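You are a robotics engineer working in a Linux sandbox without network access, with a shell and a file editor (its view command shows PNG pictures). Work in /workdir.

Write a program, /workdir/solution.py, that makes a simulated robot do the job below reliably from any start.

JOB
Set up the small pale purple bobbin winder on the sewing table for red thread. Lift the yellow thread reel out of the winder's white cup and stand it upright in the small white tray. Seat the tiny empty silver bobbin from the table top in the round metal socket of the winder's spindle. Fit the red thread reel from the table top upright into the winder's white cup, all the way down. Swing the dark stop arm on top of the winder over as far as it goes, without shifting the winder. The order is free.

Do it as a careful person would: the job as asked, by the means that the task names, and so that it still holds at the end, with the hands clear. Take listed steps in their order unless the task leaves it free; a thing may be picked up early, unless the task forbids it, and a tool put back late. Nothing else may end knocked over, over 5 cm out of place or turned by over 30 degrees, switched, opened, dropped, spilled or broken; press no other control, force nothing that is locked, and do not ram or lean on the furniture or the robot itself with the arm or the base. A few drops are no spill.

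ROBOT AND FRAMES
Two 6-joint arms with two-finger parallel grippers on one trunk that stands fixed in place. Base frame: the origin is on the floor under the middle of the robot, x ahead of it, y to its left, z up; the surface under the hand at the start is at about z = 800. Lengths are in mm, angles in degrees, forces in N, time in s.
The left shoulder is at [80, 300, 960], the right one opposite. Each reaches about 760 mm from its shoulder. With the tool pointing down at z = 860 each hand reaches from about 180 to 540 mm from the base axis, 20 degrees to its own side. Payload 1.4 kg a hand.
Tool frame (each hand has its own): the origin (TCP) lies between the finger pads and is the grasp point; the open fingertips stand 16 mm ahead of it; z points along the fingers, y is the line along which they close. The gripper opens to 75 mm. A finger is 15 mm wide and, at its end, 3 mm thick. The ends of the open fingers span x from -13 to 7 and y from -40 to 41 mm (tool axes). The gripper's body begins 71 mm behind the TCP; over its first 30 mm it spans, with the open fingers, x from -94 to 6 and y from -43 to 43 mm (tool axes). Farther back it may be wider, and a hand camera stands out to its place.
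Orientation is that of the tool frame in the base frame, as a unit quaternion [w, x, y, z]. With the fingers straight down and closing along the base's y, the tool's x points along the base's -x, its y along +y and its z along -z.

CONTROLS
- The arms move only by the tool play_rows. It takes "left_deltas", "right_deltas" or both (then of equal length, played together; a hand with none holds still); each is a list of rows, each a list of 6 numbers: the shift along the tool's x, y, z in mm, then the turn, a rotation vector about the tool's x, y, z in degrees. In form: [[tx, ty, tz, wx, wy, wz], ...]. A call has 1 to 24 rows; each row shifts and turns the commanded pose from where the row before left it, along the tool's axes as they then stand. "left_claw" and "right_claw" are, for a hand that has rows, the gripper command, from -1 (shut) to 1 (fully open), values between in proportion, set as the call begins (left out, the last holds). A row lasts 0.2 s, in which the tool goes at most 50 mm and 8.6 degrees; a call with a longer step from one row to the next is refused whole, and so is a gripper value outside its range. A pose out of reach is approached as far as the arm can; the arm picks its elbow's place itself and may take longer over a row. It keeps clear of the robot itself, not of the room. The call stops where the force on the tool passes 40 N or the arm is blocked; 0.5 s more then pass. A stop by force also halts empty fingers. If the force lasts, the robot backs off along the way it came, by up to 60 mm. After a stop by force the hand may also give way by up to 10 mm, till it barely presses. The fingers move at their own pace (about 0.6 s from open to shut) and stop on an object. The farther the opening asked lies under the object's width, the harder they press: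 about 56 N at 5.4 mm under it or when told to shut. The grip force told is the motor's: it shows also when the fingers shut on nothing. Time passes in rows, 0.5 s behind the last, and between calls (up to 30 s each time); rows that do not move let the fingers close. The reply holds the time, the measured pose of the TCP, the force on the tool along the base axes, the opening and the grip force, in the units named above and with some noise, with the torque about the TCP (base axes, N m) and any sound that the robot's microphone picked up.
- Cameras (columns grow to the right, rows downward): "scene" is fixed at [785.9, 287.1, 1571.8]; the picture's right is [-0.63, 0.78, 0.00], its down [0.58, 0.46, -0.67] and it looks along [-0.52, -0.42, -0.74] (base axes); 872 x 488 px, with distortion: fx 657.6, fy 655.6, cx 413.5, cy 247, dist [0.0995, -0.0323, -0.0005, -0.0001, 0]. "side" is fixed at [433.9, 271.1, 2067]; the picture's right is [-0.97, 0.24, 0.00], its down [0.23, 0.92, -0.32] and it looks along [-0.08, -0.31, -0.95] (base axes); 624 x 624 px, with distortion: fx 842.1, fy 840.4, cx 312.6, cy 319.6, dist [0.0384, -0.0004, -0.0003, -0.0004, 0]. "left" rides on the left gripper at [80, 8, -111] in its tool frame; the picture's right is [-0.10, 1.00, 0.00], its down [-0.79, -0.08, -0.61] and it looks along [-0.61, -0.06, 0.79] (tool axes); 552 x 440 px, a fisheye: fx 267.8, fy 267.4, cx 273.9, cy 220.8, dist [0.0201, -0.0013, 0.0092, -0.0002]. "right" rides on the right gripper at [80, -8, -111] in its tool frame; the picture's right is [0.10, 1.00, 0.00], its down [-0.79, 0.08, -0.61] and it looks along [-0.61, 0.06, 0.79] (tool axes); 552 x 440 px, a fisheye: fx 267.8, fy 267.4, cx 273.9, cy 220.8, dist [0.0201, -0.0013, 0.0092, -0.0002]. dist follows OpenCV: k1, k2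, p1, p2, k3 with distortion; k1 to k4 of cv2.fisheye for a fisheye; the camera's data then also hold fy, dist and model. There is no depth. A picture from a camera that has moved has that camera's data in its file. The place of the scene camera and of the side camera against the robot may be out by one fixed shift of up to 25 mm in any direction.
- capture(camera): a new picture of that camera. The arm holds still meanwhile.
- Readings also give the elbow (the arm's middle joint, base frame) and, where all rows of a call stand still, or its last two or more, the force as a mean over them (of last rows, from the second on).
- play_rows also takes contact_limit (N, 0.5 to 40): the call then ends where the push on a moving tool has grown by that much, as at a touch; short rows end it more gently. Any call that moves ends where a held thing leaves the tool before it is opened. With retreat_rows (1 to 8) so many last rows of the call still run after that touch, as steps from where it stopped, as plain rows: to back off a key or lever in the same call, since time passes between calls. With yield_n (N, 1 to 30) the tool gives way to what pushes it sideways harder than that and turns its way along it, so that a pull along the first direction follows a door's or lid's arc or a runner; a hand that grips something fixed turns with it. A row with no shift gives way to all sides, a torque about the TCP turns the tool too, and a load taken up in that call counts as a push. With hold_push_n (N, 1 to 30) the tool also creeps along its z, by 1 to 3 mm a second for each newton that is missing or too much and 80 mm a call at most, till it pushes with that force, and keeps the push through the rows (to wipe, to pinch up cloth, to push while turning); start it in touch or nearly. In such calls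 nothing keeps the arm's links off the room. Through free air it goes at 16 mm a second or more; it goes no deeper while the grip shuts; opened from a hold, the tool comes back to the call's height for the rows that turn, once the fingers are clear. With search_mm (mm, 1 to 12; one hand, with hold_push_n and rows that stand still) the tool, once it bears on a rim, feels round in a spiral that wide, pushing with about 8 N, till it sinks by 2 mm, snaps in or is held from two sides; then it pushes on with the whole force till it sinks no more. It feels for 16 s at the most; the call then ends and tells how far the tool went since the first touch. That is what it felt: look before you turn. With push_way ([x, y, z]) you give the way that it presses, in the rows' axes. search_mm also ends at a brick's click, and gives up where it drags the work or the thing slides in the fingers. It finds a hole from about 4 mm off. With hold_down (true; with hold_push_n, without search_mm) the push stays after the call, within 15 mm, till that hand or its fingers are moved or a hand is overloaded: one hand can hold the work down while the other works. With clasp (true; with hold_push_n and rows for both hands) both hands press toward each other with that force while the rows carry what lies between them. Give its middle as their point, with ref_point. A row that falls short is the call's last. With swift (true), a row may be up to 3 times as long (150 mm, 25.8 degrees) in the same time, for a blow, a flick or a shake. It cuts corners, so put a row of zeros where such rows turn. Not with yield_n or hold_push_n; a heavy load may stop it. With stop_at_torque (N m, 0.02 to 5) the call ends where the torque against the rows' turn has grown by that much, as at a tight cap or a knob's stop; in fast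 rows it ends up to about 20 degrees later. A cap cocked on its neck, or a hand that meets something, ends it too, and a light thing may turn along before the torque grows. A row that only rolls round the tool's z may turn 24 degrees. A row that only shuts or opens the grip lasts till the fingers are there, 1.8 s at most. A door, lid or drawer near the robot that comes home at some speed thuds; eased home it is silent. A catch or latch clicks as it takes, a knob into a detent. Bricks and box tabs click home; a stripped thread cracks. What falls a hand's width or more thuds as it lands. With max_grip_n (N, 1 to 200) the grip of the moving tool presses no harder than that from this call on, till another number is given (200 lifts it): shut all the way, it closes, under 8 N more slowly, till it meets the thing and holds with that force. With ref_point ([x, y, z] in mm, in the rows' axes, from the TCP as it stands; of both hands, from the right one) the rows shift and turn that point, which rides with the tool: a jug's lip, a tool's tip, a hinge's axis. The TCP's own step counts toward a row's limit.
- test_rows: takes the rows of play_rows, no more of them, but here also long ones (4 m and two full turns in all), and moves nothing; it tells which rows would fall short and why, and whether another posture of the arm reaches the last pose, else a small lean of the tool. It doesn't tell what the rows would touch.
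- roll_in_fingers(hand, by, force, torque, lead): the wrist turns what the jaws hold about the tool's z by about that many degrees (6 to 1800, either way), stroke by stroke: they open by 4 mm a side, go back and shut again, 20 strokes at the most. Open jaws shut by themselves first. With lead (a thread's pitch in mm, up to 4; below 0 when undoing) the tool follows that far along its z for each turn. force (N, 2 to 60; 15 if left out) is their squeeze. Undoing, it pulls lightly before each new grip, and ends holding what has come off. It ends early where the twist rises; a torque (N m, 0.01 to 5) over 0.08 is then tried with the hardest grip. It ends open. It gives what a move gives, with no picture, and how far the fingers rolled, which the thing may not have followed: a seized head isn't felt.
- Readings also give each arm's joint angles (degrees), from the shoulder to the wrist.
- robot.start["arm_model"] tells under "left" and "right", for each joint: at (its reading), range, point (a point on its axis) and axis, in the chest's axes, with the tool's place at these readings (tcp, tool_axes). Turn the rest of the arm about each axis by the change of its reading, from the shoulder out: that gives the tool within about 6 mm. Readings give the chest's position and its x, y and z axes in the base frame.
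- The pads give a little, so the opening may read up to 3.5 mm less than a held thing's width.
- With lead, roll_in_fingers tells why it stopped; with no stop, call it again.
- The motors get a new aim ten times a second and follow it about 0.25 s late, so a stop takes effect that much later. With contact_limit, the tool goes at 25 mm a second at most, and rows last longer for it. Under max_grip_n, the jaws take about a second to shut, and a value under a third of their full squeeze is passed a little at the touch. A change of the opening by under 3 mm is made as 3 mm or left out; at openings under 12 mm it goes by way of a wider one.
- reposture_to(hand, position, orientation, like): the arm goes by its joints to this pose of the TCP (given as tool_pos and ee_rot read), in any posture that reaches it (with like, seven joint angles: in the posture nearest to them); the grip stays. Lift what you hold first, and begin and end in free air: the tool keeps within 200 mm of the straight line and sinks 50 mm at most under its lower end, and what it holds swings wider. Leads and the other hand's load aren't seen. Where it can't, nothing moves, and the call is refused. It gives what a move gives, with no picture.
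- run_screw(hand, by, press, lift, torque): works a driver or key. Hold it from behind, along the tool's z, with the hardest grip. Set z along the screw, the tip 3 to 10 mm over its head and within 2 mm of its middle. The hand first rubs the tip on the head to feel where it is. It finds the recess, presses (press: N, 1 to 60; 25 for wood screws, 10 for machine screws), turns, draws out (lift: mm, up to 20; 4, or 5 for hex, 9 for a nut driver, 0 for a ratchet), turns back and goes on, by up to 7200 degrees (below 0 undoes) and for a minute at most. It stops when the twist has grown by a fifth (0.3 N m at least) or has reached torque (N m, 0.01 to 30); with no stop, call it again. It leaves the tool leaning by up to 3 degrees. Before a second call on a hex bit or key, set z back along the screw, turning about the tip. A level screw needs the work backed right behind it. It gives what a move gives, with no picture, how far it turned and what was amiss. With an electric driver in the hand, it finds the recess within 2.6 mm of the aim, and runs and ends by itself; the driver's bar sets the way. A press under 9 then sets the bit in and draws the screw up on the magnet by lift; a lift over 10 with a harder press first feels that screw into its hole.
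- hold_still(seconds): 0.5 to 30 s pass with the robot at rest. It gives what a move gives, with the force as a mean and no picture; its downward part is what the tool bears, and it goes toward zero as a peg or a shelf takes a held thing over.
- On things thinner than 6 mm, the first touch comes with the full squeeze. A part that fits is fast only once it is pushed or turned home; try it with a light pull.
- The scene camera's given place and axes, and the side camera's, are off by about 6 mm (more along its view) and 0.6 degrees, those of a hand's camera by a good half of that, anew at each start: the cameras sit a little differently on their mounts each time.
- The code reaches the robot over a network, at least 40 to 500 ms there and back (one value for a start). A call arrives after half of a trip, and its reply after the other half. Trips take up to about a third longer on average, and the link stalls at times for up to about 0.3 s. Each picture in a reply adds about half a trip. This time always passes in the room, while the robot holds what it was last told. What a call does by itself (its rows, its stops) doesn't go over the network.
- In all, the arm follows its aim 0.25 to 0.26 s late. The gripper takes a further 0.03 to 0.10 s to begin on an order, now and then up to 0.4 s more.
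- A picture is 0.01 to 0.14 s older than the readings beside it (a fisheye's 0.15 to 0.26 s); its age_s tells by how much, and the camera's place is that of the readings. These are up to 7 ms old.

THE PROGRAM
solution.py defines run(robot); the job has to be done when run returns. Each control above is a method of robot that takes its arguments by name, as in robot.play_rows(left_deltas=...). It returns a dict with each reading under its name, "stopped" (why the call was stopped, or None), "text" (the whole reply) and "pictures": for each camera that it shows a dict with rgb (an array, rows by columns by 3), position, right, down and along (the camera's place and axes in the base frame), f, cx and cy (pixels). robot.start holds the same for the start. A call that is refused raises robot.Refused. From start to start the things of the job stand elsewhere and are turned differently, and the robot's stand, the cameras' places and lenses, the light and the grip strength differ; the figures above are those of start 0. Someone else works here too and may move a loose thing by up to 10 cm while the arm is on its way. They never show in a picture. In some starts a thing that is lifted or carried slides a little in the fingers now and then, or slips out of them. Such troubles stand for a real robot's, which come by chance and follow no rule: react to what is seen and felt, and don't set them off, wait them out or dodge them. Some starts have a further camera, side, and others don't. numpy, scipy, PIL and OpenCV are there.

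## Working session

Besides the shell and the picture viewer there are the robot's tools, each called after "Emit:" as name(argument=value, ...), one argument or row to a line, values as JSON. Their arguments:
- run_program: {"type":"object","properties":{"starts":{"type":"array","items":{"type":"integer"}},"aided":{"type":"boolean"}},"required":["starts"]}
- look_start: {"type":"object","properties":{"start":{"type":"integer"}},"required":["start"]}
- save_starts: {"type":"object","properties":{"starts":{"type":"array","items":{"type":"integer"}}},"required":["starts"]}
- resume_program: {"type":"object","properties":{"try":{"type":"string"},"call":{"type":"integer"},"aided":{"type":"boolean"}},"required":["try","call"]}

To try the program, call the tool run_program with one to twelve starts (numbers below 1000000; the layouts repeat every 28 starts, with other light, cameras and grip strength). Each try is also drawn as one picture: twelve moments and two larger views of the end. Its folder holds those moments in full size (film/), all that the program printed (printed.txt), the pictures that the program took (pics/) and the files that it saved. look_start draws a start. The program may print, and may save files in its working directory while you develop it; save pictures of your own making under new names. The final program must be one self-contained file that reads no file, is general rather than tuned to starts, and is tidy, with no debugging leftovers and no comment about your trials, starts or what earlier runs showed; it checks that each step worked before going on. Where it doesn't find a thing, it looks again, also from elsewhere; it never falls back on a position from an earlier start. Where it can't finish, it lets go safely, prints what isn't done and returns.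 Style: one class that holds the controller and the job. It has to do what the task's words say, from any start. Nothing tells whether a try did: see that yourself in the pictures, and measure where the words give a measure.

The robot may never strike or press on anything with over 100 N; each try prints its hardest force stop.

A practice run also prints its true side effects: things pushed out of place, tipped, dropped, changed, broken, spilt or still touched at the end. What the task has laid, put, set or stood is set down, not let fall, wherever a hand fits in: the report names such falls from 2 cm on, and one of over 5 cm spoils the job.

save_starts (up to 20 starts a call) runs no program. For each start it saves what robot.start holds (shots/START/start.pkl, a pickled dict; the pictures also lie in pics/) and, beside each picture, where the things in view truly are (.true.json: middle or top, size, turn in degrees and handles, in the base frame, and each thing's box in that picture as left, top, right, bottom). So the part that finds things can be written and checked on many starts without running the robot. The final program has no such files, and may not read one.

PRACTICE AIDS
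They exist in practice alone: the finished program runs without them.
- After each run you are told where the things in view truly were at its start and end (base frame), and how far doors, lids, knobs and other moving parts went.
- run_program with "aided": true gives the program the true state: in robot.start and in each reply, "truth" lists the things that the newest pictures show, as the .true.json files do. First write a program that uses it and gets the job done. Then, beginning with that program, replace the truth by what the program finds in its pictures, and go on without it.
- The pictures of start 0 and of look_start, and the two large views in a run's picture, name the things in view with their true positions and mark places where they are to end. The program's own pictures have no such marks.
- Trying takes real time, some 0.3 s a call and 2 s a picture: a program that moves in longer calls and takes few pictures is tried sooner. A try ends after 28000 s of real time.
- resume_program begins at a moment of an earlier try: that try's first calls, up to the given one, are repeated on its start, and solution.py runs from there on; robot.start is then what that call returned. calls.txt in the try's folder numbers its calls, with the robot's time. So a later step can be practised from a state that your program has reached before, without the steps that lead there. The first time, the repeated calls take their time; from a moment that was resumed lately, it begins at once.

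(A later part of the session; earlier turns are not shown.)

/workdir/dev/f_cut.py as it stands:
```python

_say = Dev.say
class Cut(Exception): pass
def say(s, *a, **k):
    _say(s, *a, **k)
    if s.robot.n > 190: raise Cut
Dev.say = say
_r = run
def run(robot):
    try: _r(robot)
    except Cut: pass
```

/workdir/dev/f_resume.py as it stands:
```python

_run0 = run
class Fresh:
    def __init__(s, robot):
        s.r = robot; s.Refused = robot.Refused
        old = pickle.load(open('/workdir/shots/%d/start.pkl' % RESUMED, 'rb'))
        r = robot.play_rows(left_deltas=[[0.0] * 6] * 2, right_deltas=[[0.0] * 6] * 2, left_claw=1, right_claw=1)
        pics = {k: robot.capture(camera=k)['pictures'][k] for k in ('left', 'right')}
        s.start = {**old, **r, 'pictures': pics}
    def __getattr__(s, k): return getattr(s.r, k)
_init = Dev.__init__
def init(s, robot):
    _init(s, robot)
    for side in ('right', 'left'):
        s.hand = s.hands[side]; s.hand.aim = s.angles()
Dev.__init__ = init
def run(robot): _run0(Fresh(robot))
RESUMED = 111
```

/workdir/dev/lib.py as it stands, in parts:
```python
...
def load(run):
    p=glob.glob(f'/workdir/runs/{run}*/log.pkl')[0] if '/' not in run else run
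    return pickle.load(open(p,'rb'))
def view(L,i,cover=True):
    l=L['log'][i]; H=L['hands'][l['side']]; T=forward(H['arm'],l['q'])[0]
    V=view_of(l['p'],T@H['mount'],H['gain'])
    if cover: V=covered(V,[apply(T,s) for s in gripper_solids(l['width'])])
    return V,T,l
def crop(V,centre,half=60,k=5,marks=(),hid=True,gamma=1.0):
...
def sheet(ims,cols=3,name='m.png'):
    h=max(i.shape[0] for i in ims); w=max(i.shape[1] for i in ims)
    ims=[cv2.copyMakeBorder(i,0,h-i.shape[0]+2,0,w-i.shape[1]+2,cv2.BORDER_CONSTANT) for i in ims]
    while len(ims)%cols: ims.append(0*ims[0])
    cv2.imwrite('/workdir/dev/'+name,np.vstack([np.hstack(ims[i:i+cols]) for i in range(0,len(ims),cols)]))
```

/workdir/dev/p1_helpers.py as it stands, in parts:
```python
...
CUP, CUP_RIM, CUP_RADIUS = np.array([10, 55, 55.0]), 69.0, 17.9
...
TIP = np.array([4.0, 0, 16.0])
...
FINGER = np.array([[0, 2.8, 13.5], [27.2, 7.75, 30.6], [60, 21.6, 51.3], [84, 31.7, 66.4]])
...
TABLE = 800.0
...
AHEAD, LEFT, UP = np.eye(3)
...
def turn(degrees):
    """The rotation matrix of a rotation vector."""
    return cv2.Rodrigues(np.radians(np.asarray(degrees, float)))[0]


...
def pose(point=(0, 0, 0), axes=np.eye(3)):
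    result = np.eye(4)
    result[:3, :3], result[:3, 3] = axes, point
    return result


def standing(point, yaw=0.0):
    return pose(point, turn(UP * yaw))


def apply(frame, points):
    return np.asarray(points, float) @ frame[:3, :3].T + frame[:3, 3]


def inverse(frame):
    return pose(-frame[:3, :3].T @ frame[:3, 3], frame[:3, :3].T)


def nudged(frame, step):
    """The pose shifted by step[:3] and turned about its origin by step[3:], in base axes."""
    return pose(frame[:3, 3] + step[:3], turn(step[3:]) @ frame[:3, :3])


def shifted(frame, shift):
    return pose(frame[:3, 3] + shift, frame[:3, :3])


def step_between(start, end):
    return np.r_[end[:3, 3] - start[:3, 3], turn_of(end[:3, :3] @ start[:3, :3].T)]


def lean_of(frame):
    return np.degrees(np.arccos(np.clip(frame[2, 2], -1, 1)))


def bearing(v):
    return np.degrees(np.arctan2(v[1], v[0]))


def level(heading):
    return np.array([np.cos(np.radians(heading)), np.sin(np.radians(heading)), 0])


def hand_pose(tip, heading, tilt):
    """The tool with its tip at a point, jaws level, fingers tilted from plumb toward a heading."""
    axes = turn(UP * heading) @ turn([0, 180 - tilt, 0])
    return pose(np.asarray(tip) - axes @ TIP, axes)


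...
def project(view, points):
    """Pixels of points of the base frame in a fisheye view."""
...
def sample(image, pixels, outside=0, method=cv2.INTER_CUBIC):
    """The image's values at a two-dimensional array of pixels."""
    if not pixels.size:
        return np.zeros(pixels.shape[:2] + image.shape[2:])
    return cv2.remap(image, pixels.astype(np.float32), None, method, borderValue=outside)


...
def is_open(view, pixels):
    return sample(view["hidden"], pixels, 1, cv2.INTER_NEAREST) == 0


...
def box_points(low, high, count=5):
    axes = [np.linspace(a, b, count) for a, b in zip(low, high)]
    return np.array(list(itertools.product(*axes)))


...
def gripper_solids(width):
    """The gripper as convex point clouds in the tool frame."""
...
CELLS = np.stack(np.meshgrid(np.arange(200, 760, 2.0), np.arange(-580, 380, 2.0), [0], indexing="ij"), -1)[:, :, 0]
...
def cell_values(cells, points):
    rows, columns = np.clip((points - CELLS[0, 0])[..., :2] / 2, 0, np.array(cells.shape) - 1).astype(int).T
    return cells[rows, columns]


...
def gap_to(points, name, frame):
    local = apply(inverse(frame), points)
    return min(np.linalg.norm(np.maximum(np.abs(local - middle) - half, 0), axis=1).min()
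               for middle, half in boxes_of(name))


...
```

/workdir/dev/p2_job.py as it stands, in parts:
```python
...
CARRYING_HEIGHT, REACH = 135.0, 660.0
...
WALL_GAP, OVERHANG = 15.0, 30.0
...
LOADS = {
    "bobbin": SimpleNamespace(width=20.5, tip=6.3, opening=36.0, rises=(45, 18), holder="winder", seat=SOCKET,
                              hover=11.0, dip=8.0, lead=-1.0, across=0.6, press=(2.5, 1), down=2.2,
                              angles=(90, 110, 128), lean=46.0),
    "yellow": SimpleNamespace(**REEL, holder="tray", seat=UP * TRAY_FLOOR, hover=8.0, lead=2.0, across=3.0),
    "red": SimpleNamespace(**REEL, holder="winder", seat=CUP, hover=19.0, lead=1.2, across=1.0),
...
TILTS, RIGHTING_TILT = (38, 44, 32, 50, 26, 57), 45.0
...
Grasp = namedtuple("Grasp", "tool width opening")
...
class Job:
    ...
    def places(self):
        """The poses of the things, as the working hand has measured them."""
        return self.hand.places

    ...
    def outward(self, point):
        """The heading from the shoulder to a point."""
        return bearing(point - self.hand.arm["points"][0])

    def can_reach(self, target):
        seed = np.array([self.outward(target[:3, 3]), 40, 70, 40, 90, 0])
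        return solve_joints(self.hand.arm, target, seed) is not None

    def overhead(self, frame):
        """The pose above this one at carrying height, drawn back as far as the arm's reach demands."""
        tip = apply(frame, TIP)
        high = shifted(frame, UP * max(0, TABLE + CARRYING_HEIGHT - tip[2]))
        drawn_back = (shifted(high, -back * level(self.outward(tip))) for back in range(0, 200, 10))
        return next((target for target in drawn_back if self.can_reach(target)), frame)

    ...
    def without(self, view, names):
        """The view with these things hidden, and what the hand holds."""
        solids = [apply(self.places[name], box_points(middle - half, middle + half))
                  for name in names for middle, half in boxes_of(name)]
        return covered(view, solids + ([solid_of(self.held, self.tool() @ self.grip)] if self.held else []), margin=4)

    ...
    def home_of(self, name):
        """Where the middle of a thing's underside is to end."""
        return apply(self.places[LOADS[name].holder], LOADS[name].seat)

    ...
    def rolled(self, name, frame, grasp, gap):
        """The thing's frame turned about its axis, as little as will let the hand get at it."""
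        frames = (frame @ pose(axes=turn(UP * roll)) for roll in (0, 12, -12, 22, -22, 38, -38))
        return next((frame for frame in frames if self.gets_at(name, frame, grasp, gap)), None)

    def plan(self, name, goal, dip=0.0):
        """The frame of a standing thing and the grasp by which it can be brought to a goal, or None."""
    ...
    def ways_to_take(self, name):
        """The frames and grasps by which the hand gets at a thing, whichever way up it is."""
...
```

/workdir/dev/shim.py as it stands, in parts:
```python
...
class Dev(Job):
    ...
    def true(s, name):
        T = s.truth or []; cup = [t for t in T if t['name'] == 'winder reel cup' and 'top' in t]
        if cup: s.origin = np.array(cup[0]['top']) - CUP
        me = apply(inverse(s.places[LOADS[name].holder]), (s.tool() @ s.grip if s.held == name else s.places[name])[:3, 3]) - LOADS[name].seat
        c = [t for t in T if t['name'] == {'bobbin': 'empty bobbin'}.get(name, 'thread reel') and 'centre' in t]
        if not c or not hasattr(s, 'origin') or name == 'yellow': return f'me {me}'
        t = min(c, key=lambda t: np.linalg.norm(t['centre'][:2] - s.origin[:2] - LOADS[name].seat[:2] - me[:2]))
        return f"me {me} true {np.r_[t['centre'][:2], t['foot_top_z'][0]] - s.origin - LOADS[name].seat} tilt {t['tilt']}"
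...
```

View /workdir/dev/m.png

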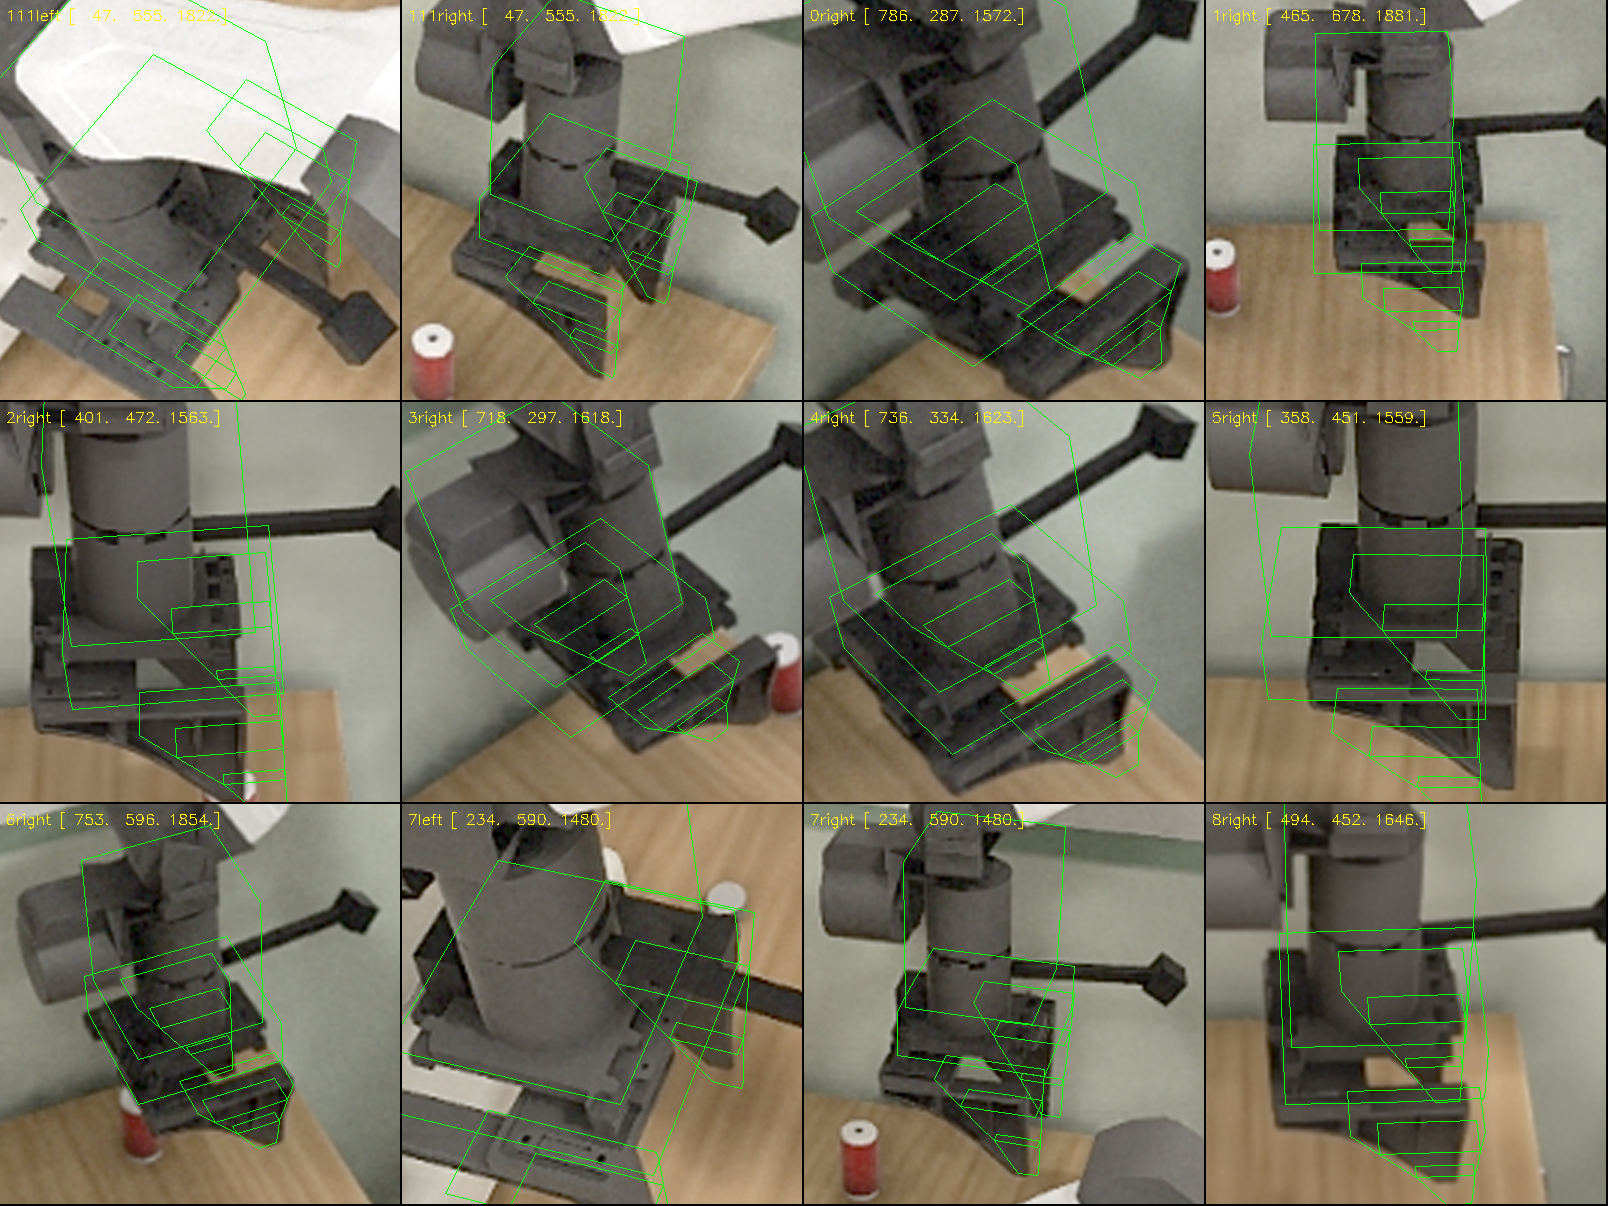

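```bash
cd /workdir/dev; cat > y4.py <<'E'
exec(open('lib.py').read())
L=load('032')
def box(lo,hi):
    P=[]
    for k in range(3):
        i,j=(k+1)%3,(k+2)%3
        for a in (lo[i],hi[i]):
            for b in (lo[j],hi[j]):
                p=np.zeros((60,3)); p[:,k]=np.linspace(lo[k],hi[k],60); p[:,i]=a; p[:,j]=b; P.append(p)
    return np.vstack(P)
ims=[]
for i in (3,4,23,9,10,18):
    V,T,l=view(L,i); W=L['hands'][l['side']]['places']['winder']@inverse(standing((580,-90,800)))
    a=np.radians(np.arange(0,360,6)); wheel=np.vstack([np.c_[650+42*np.cos(a),0*a+y,1030+42*np.sin(a)] for y in (146,166)])
    m=[(project(V,apply(W,box((540,166,806),(744,610,860)))),(0,255,0)),(project(V,apply(W,box((598,168,860),(702,270,1070)))),(0,0,255)),(project(V,apply(W,wheel)),(255,0,0))]
    c=project(V,apply(W,(620,190,900))); c=np.clip(c,130,[420,310])
    ims.append(crop(V,c,130,2,m,hid=False,gamma=0.8))
sheet(ims,3)
E
python y4.py
```

```text
(no output)
```

View /workdir/dev/m.png

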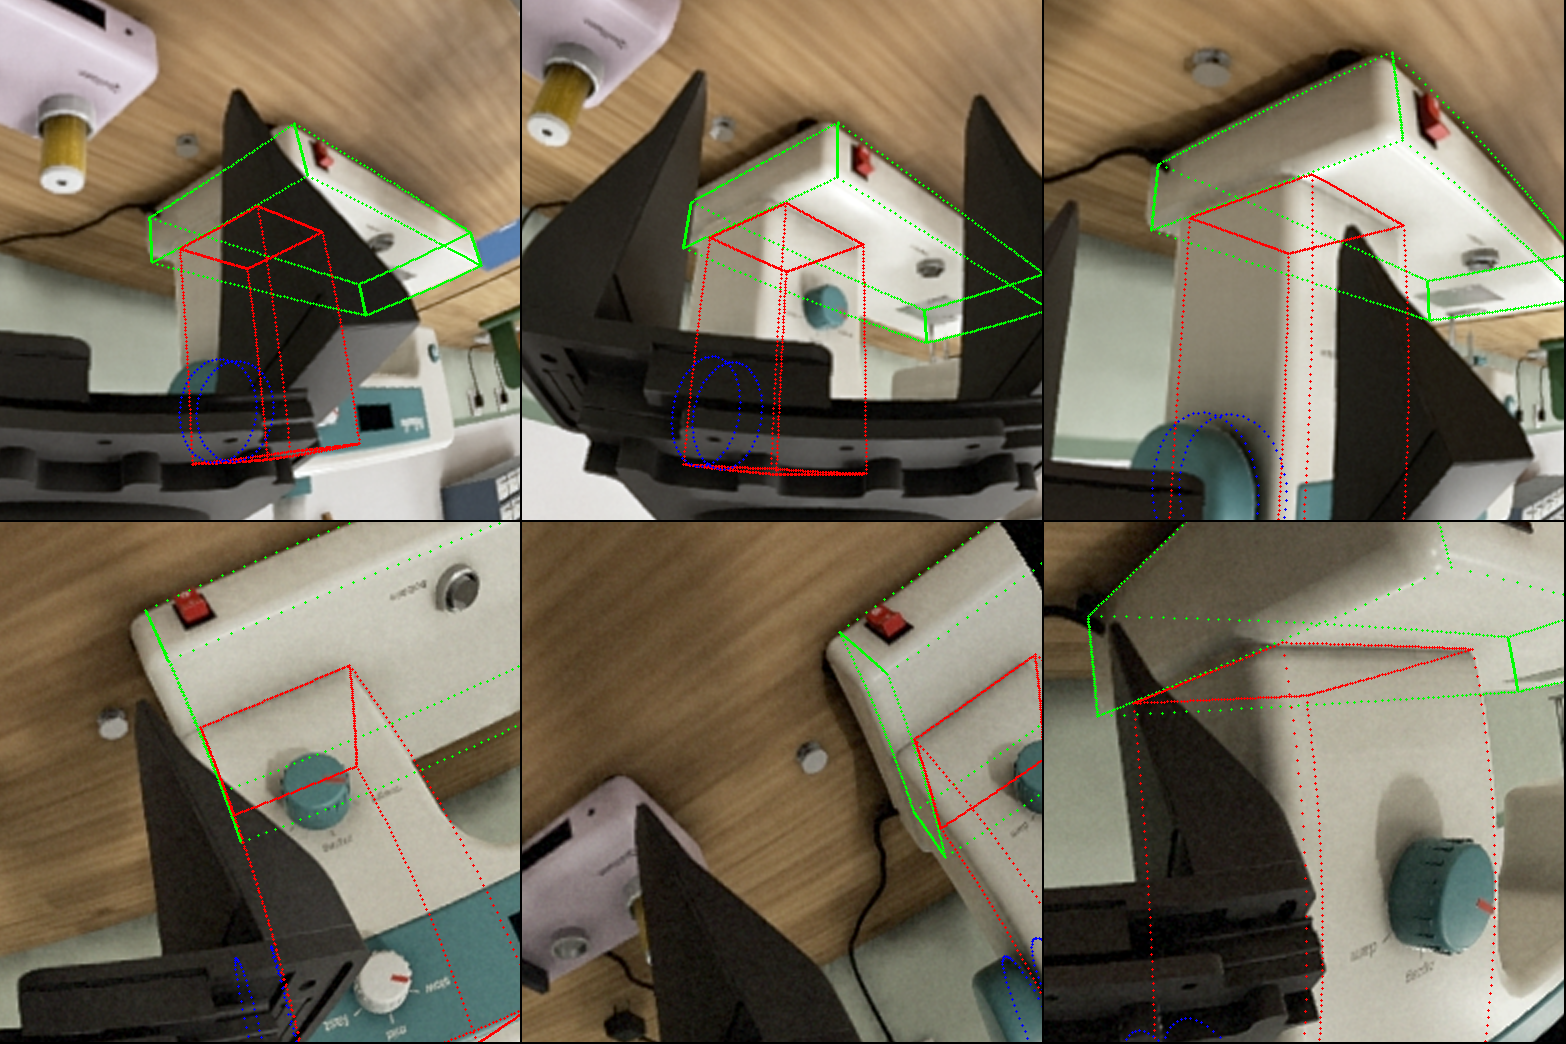

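```bash
cd /workdir/dev
for d in ../runs/0{15,16,17,18,25}_start*; do python - $d <<'E'
import re,sys,numpy as np
t=open(sys.argv[1]+'/say.txt').read()
t=t.split('> put')[0]
if 'pick bobbin False' in t:
    P=[np.array(m.split(),float)[:2] for m in re.findall(r'spot bobbin \[([^]]*)\]',t)]
    a=t.split('pick bobbin False')[0]; A=[np.array(m.split(),float)[:2] for m in re.findall(r'spot bobbin \[([^]]*)\]',a)]
    a=np.median(A,0); print(sys.argv[1][8:],a,P[-1],np.round(np.linalg.norm(P[-1]-a)))
E
done
cat > y5.py <<'E'
exec(open('lib.py').read())
D=[]
for p in sorted(glob.glob('/workdir/runs/0[123][5670]_start*/log.pkl')):
    if int(p.split('/')[-2][:3])<15: continue
    L=pickle.load(open(p,'rb')); H=L['hands']['right']
    idx=[i for i,l in enumerate(L['log']) if not l['places'] and l['gain'] is not None and l['side']=='right']
    pl=L['log'][idx[-1]+1]['places']
    D.append(dict(name=p.split('/')[-2],log=[L['log'][i] for i in idx],hands=L['hands'],places=pl,room=L['room'],wall=L['wall'],bare=L['bare']))
pickle.dump(D,open('maps.pkl','wb')); print(len(D))
E
python y5.py
```

```text
025_start59 [505.9 144.8] [510.   82.9] 62.0
025_start60 [344.2  49.2] [365.9   1.3] 53.0
025_start63 [439.5 131.3] [469.8  54.2] 83.0
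025_start83 [542.65  48.1 ] [556.6 117. ] 70.0
60
numpy/_core/fromnumeric.py:3860: RuntimeWarning: Mean of empty slice.
  return _methods._mean(a, axis=axis, dtype=dtype,
numpy/_core/_methods.py:144: RuntimeWarning: invalid value encountered in scalar divide
  ret = ret.dtype.type(ret / rcount)
Traceback (most recent call last):
  File "<stdin>", line 7, in <module>
IndexError: list index out of range
numpy/_core/fromnumeric.py:3860: RuntimeWarning: Mean of empty slice.
  return _methods._mean(a, axis=axis, dtype=dtype,
numpy/_core/_methods.py:144: RuntimeWarning: invalid value encountered in scalar divide
  ret = ret.dtype.type(ret / rcount)
Traceback (most recent call last):
  File "<stdin>", line 7, in <module>
IndexError: list index out of range
numpy/_core/fromnumeric.py:3860: RuntimeWarning: Mean of empty slice.
  return _methods._mean(a, axis=axis, dtype=dtype,
numpy/_core/_methods.py:144: RuntimeWarning: invalid value encountered in scalar divide
  ret = ret.dtype.type(ret / rcount)
Traceback (most recent call last):
  File "<stdin>", line 7, in <module>
IndexError: list index out of range
numpy/_core/fromnumeric.py:3860: RuntimeWarning: Mean of empty slice.
  return _methods._mean(a, axis=axis, dtype=dtype,
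numpy/_core/_methods.py:144: RuntimeWarning: invalid value encountered in scalar divide
  ret = ret.dtype.type(ret / rcount)
Traceback (most recent call last):
  File "<stdin>", line 7, in <module>
IndexError: list index out of range
```

```bash
cd /workdir/dev; cat > y6.py <<'E'
exec(open('lib.py').read())
D=pickle.load(open('maps.pkl','rb'))
def views_of(d):
    j=Job.__new__(Job); j.held=None; j.hand=SimpleNamespace(places=d['places'])
    return [j.without(view(d,i)[0],d['places']) for i in range(len(d['log']))]
if __name__=='__main__':
  ims=[]
  for d in D[::5]:
    W=d['places']['winder']; G=np.stack(np.meshgrid(np.arange(-200,160,1.5),np.arange(120,480,1.5),[0],indexing='ij'),-1)[:,:,0]
    best=np.full(G.shape[:2],2.0); 
    for V in views_of(d):
        px=project(V,apply(W,G)); rgb=sample(V['rgb'],px,0,cv2.INTER_LINEAR); r=(rgb[...,2]+1)/(rgb[...,0]+1)
        best=np.where(is_open(V,px),np.minimum(best,r),best)
    im=cv2.applyColorMap(np.clip((best-0.35)/0.5*255,0,255).astype(np.uint8),cv2.COLORMAP_JET); im[best>1.5]=0
    cv2.rectangle(im,(80,107),(400,243),(255,255,255),1)
    ims.append(cv2.resize(im[::-1,::-1],None,fx=1.5,fy=1.5))
  sheet(ims,4)
E
python y6.py
```

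```text
(no output)
```

View /workdir/dev/m.png

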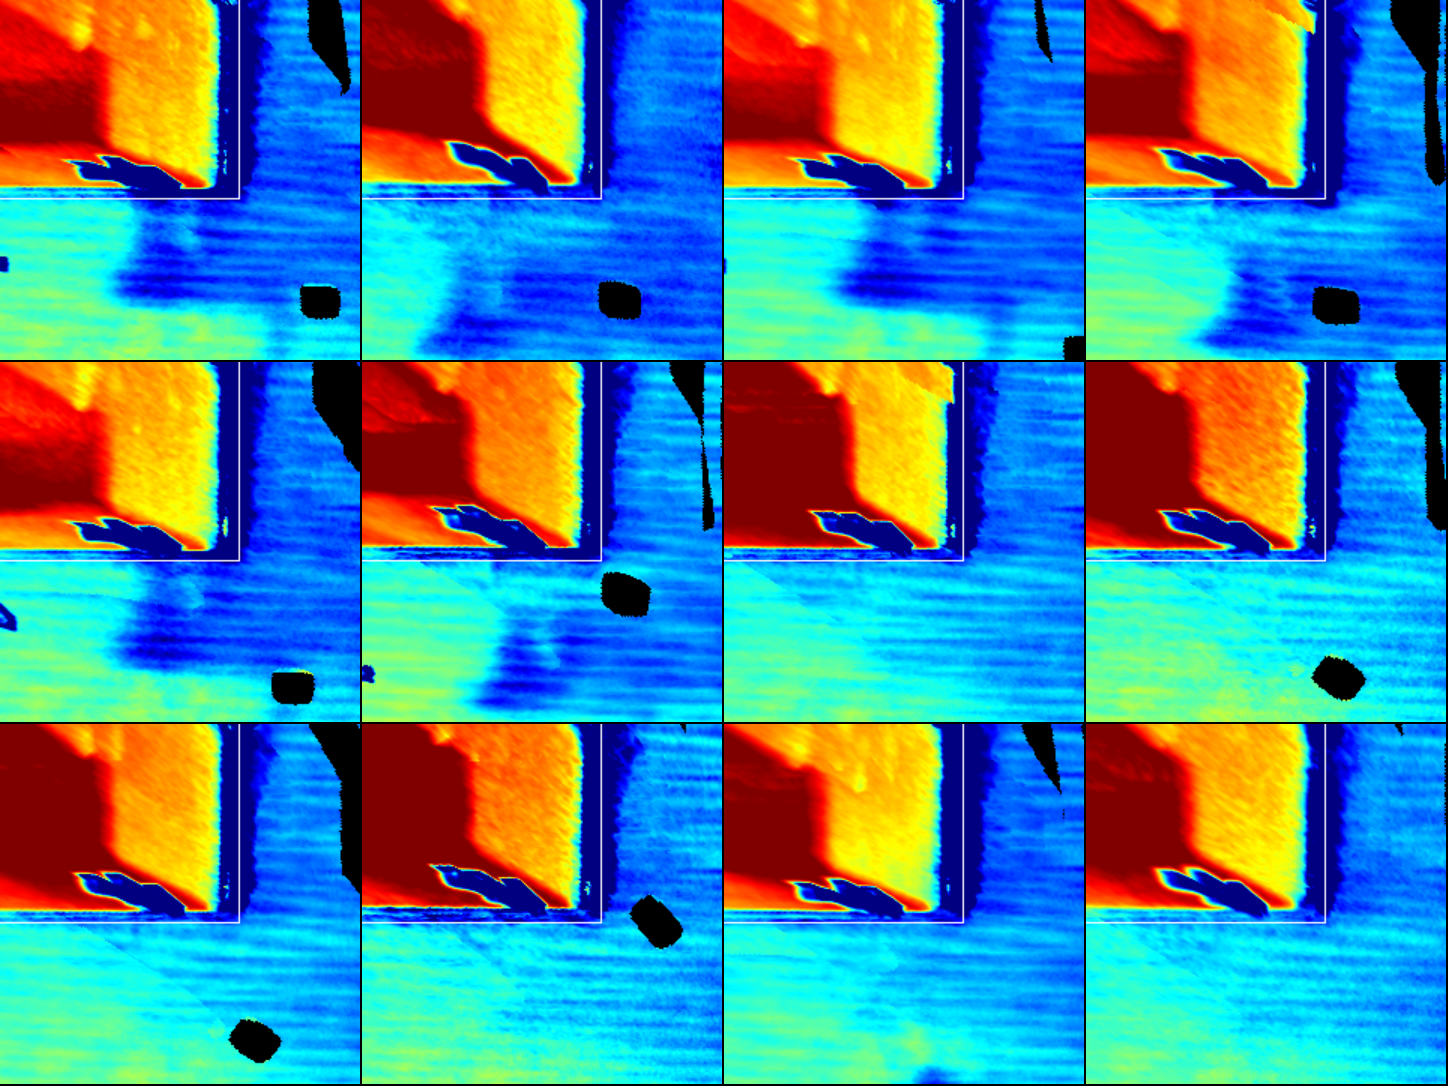

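```bash
cd /workdir/dev; cat > y7.py <<'E'
exec(open('y6.py').read().split("if __name__")[0])
def tmap(views,dark,ratio=0.63,k=25):
    wood, other = np.zeros((2, *CELLS.shape[:2]), np.uint8)
    for view in views:
        pixels = project(view, CELLS + UP * TABLE)
        red, green, blue = cv2.split(sample(view["rgb"], pixels, 0, cv2.INTER_LINEAR))
        seen = is_open(view, pixels).astype(np.uint8)
        wood |= cv2.morphologyEx(seen & (blue < ratio * red) & (green > 0.55*red) & (red > dark), cv2.MORPH_OPEN, np.ones((5, 5)))
        other |= seen
    top = cv2.fillConvexPoly(np.zeros_like(wood), cv2.convexHull(cv2.findNonZero(wood)), 1)
    return wood,cv2.morphologyEx(top & other & (1 - wood), cv2.MORPH_OPEN, np.ones((k, k)))
VS=[views_of(d) for d in D]
for dark in (0,30,40,50,60):
    R=[];ims=[]
    for d,vs in zip(D,VS):
        W=d['places']['winder']; wood,fx=tmap(vs,dark,0.62)
        P=apply(inverse(W),CELLS[fx>0]+UP*800)
        side=[P[np.abs(P[:,0]-x)<2,1].min(initial=999)-240 for x in (-20,20,80)]
        front=[P[np.abs(P[:,1]-y)<2,0].min(initial=999)+40 for y in (265,300,380)]
        stray=((P[:,1]<215)|(P[:,0]<-65)).sum()
        R.append(side+front+[stray,CELLS[0, np.argmax(wood.sum(0) > 40), 1]-W[1,3]])
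        im=np.dstack([wood*120,wood*120,fx*255]).astype(np.uint8)[::-1,::-1]; ims.append(im)
    R=np.array(R); print(dark,np.percentile(R,[0,10,50,90,100],axis=0).round(0),sep='\n')
    if dark==40: sheet(ims[::5],3)
E
python y7.py
```

```text
0
[[  24.    7.   12.   15.   11.    9.    0. -349.]
 [  28.   14.   19.   22.   12.   12.    0. -347.]
 [  31.   29.   27.  109.   15.   14.    0. -345.]
 [  36.   32.   30. 1039.   18.   17.    0. -343.]
 [  42.   36.   32. 1039.   19.   19.    0. -342.]]
30
[[   4.    3.    4.   14.   11.    9.    0. -345.]
 [   8.    6.    7.   16.   12.   12.    0. -344.]
 [  31.   22.   13.   38.   15.   14.    0. -342.]
 [  36.   32.   28. 1039.   17.   17.    0. -340.]
 [  42.   36.   32. 1039.   19.   19.    0. -339.]]
40
[[   2.   -1.   -1.   13.    9.    9.    0. -344.]
 [   4.    2.    1.   15.   12.   12.    0. -343.]
 [  31.    5.    4.   28.   15.   14.    0. -341.]
 [  36.   30.   27.   80.   17.   17.    0. -340.]
 [  42.   36.   32. 1039.   19.   19.    0. -339.]]
50
[[   1.   -3.   -4.    8.    7.    8.    0. -343.]
 [   2.   -1.   -2.   10.    9.   10.    0. -342.]
 [   5.    1.    0.   16.   13.   13.    0. -341.]
 [  34.    3.    3.   34.   17.   16.    0. -339.]
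 [  42.   36.   18.   80.   18.   19.    0. -339.]]
60
[[  -1.   -6.   -8.    4.    3.    5.    0. -342.]
 [   0.   -3.   -4.    7.    6.    7.    0. -341.]
 [   3.   -1.   -2.   13.   12.   11.    0. -340.]
 [   8.    1.   -0.   18.   16.   14.    0. -338.]
 [  42.    3.    5.   48.   17.   17.    0. -337.]]
```

View /workdir/dev/m.png

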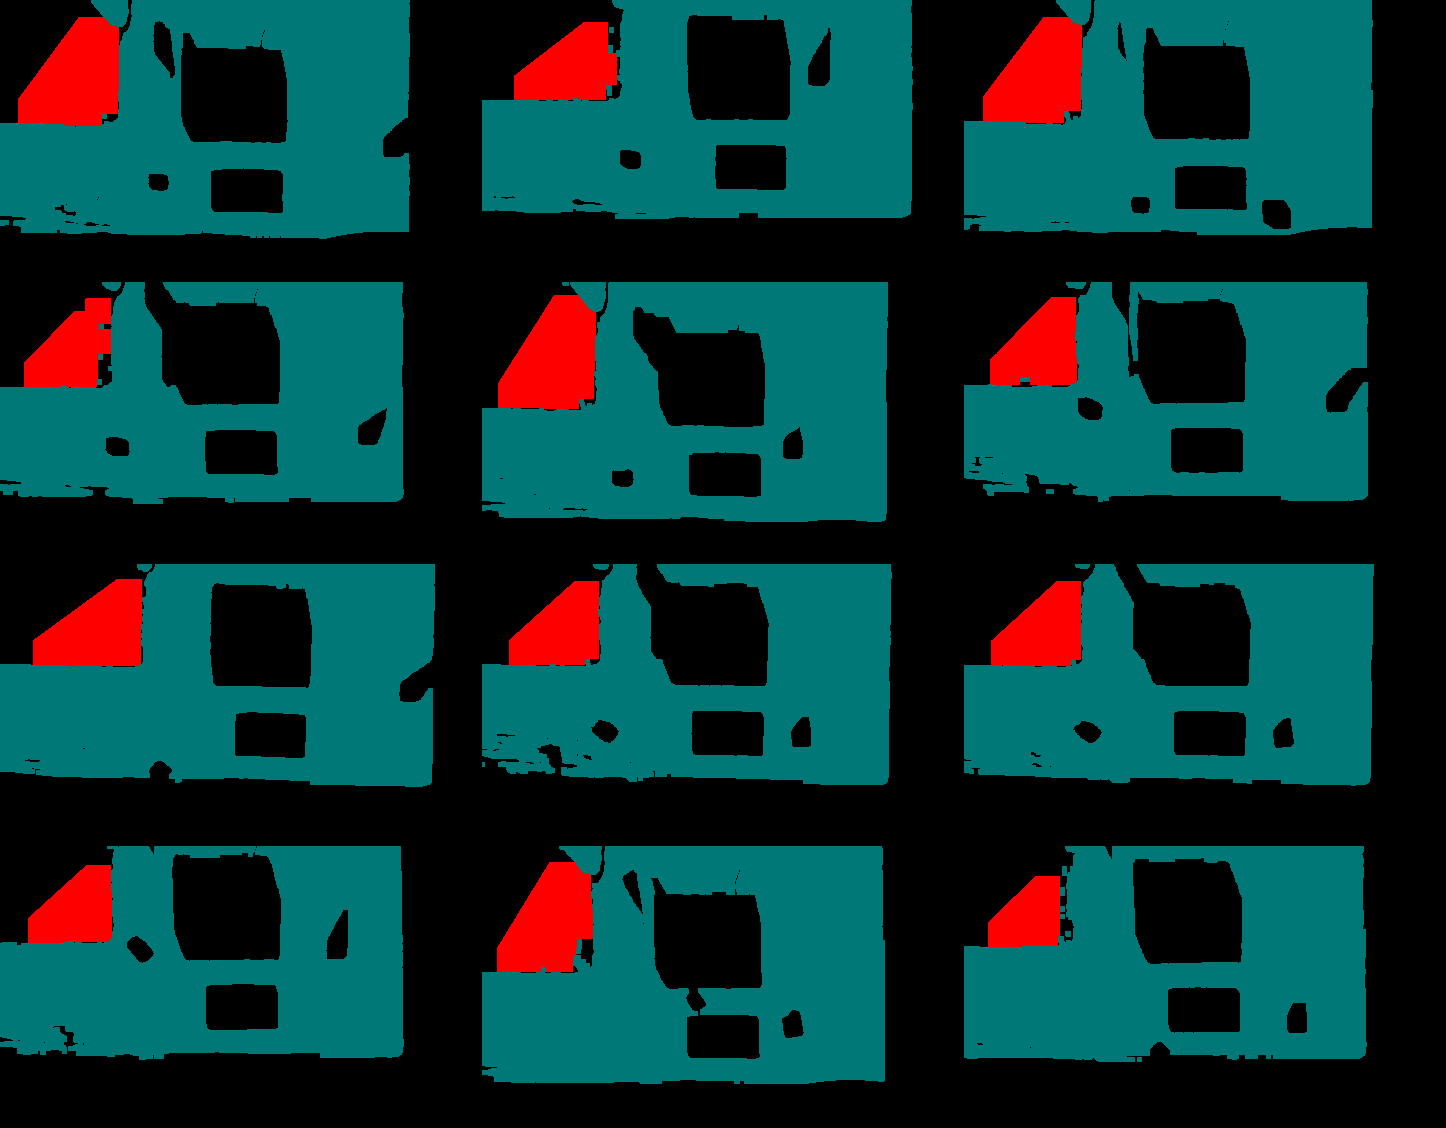

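```bash
cd /workdir/dev; nproc; cat > y8.py <<'E'
exec(open('lib.py').read())
import json,multiprocessing as mp
D=pickle.load(open('maps.pkl','rb')); H0=D[0]['hands']
LAY=[]
for s in range(28):
    T=[t for f in glob.glob(f'/workdir/shots/{s}/pics/*.true.json') for t in (lambda J:J if isinstance(J,list) else J.get('things',J))(json.load(open(f)))]
    g=lambda n:[np.array(t['centre']) for t in T if t['name']==n and 'centre' in t]
    w=g('winder reel cup') ; w=(g('bobbin winder')[0] if g('bobbin winder') else g('bobbin winder stop arm')[0]+[0,63,0])*[1,1,0]+UP*800
    LAY.append((w,g('empty bobbin')[0]*[1,1,0]+UP*800,[r for r in g('thread reel') if r[2]<850][0]*[1,1,0]+UP*800))
# true machine, relative to the winder
MB=[((-40,240,0),(164,700,60)),((18,243,0),(122,365,275)),((18,243,175),(122,700,275)),((28,222,188),(112,243,272)),((0,280,120),(20,320,160)),((4,280,225),(20,310,255)),((-50,270,20),(-40,290,45))]
def mgap(P,w):
    l=P-w; return min(np.linalg.norm(np.maximum(np.maximum(np.array(a)-l,l-np.array(b)),0),axis=1).min() for a,b in MB)
def true_solids(width):
    return np.vstack(gripper_solids(width)+[box_points((-94,s*(width/2+20),-68),(4,s*(width/2+32),-58),4) for s in(-1,1)]+[(80,0,-111)+box_points((-18,)*3,(18,)*3,3)])
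def job(w,b,r,side,cls=None):
    j=(cls or Job).__new__(cls or Job); j.held=None
    j.hands={k:SimpleNamespace(side=k,arm=h['told'],told=h['told'],mount=h['mount'],places={'winder':standing(w),'tray':standing(w+[-160,-20,0]),'yellow':standing(w+CUP),'red':standing(r),'bobbin':standing(b)}) for k,h in H0.items()}
    j.hand=j.hands[side]; j.wall=w[1]-340
    C=CELLS[...,:2]-w[:2]
    j.room=2*cv2.distanceTransform(1-((C[...,0]>-40+MAPX)&(C[...,1]>240+MAPY)).astype(np.uint8),cv2.DIST_L2,5)
    j.bare=2*cv2.distanceTransform(((C[...,0]>-270)&(C[...,1]>-340)&~((C[...,0]>-40)&(C[...,1]>240))).astype(np.uint8),cv2.DIST_L2,5)
    return j
MAPX,MAPY=14,28
def samples(n,margin=25):
    rng=np.random.default_rng(1); out=[]
    while len(out)<n:
        w,b,r=LAY[rng.integers(28)]; p=b+rng.uniform(50,100)*level(rng.uniform(0,360))
        if p[0]-w[0]<-255 or mgap(p[None],w)<margin or gap_to(p[None],'winder',standing(w))<margin or gap_to(p[None],'tray',standing(w+[-160,-20,0]))<margin: continue
        out.append((w,p,r))
    return out
def tgap(j,T,op,w):
    P=true_solids(op); a=shifted(T,UP*45); o=j.overhead(a)
    return min(mgap(apply(F,P),w) for F in [T,a]+[nudged(a,s*step_between(a,o)) for s in(0.33,0.66,1)])
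def one(a):
    w,b,r=a; j=job(w,b,r,'right'); p=j.plan('bobbin',j.home_of('bobbin'),8.0)
    if p: return 0,tgap(j,p[0]@p[1].tool,36,w),180-lean_of(p[1].tool)
    j=job(w,b,r,'left'); p=next(j.ways_to_take('bobbin'),None) if not j.places.update(bobbin=standing(b,j.outward(b))) else 0
    if p: return 1,tgap(j,p[0]@p[1].tool,36,w),180-lean_of(p[1].tool)
    return 2,99,0
def show(S,R):
    R=np.array(R); print('right',(R[:,0]==0).mean(),'left',(R[:,0]==1).mean(),'none',(R[:,0]==2).mean(),'true gap<4',(R[:,1]<4).mean(),'<10',(R[:,1]<10).mean())
    ims=[]
    for ww in ((580,-90),(530,-90),(580,-140)):
        im=np.full((500,520,3),255,np.uint8); P=lambda x,y:(int(380-y),int(720-x))
        cv2.rectangle(im,P(ww[0]-55,ww[1]-90),P(ww[0]+55,ww[1]+90),(200,100,200),1)
        cv2.rectangle(im,P(ww[0]-195,ww[1]-85),P(ww[0]-125,ww[1]+45),(100,100,100),1)
        for a,b in MB: cv2.rectangle(im,P(ww[0]+a[0],ww[1]+a[1]),P(ww[0]+b[0],ww[1]+b[1]),(100,100,100),1)
        for (w,b,r),q in zip(S,R):
            if tuple(w[:2])==ww:
                cv2.circle(im,P(*b[:2]),2,[(0,160,0),(255,0,0),(0,0,255)][int(q[0])],-1)
                if q[1]<4: cv2.circle(im,P(*b[:2]),5,(0,0,0),1)
        ims.append(im)
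    sheet(ims,3)
if __name__=='__main__':
    S=samples(1500)
    with mp.Pool() as P: R=P.map(one,S,10)
    show(S,R)
E
time OMP_NUM_THREADS=1 python y8.py
```

```text
2
right 0.9766666666666667 left 0.016666666666666666 none 0.006666666666666667 true gap<4 0.0033333333333333335 <10 0.007333333333333333
real	0m32.927s
user	1m2.756s
sys	0m0.410s
```

View /workdir/dev/m.png

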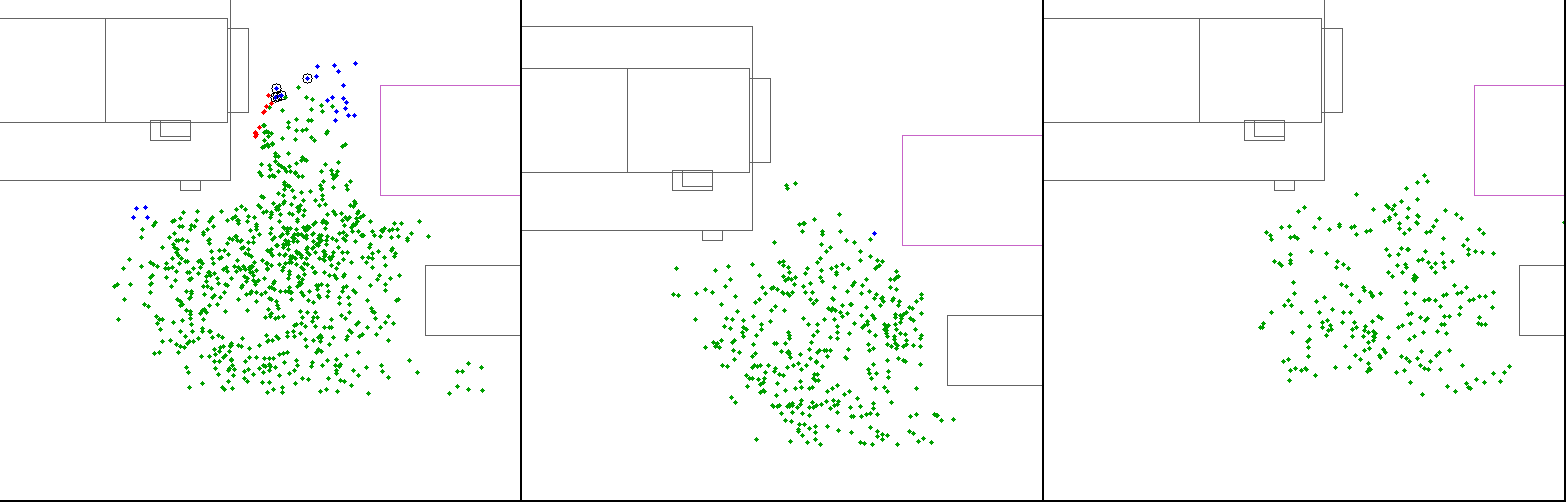

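```bash
cd /workdir/dev; cat > y9.py <<'E'
exec(open('y8.py').read().split("if __name__")[0])
MODE='A'; BANKS=(0,)
FINGER[3,2]=98
def ug(name,tilt,bank=0):
    load=LOADS[name]; tip=np.array([-1.5,0,load.tip])
    return Grasp(pose(tip,turn(AHEAD*bank))@hand_pose((0,0,0),0,tilt),load.width,load.opening)
class J2(Job):
    def room_gap(s,P):
        if MODE=='C': return mgap(P,s.places['winder'][:3,3])-4
        v=cell_values(s.room,P)
        return (v-25).min() if MODE=='A' else (v-np.interp(P[:,2]-TABLE,(150,190),(8,25))).min()
    def clearance(self, tool, opening, but=None):
        camera = self.hand.mount[:3, 3] + box_points((-18,) * 3, (18,) * 3, 3)
        local = np.vstack(gripper_solids(opening) + [camera])
        points = apply(tool, local)
        gaps = [gap_to(points, name, frame) for name, frame in self.places.items() if name != but]
        return min(*gaps, points[local[:, 2] < -40, 2].min() - TABLE, points[:, 1].min() - self.wall + WALL_GAP, self.room_gap(points), self.room_gap(points+UP*45))
    def overhead(self, frame):
        tip = apply(frame, TIP)
        high = shifted(frame, UP * max(0, TABLE + CARRYING_HEIGHT - tip[2]))
        drawn_back = (shifted(high, -back * level(bearing(frame[:3,2]))) for back in range(0, 200, 10))
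        return next((t for t in drawn_back if self.can_reach(t) and self.room_gap(apply(t,np.vstack(gripper_solids(36))))>5), frame)
    def ways_to_take(self, name):
        noted = self.places[name]
        for gap, bank, tilt in itertools.product((6, 1), BANKS, TILTS):
            grasp=ug(name,tilt,bank); frame = self.rolled(name, noted, grasp, gap)
            if frame is not None: yield frame, grasp
def one(a):
    w,b,r=a; j=job(w,b,r,'right',J2); p=j.plan('bobbin',j.home_of('bobbin'),8.0)
    if p: return 0,tgap(j,p[0]@p[1].tool,36,w),180-lean_of(p[1].tool)
    for side in ('right','left'):
        j=job(w,b,r,side,J2); j.places['bobbin']=standing(b,j.outward(b)); p=next(j.ways_to_take('bobbin'),None)
        if p: return 1,tgap(j,p[0]@p[1].tool,36,w),180-lean_of(p[1].tool)
    return 2,99,0
MAPX,MAPY=10,0
S=[s for s in samples(6000) if mgap(s[1][None],s[0])<75 or s[1][0]-s[0][0]>-40]
S=S[::3]; print(len(S),'of 2000')
for MODE,BANKS in (('A',(0,)),('A',(0,12,-12)),('C',(0,)),('C',(0,12,-12)),('B',(0,)),('B',(0,12,-12))):
    with mp.Pool() as P: R=np.array(P.map(one,S,5))
    print(MODE,BANKS,[(R[:,0]==k).sum() for k in range(3)],'hit',(R[:,1]<4).sum(),(R[:,1]<10).sum(),flush=True)
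show(S,R)
E
time OMP_NUM_THREADS=1 python y9.py
```

```text
446 of 2000
A (0,) [np.int64(359), np.int64(35), np.int64(52)] hit 0 3
A (0, 12, -12) [np.int64(359), np.int64(55), np.int64(32)] hit 0 9
C (0,) [np.int64(415), np.int64(29), np.int64(2)] hit 1 19
C (0, 12, -12) [np.int64(415), np.int64(30), np.int64(1)] hit 1 23
B (0,) [np.int64(379), np.int64(33), np.int64(34)] hit 1 6
B (0, 12, -12) [np.int64(379), np.int64(51), np.int64(16)] hit 0 15
right 0.8497757847533632 left 0.11434977578475336 none 0.03587443946188341 true gap<4 0.0 <10 0.033632286995515695
real	4m7.481s
user	8m3.350s
sys	0m1.189s
```

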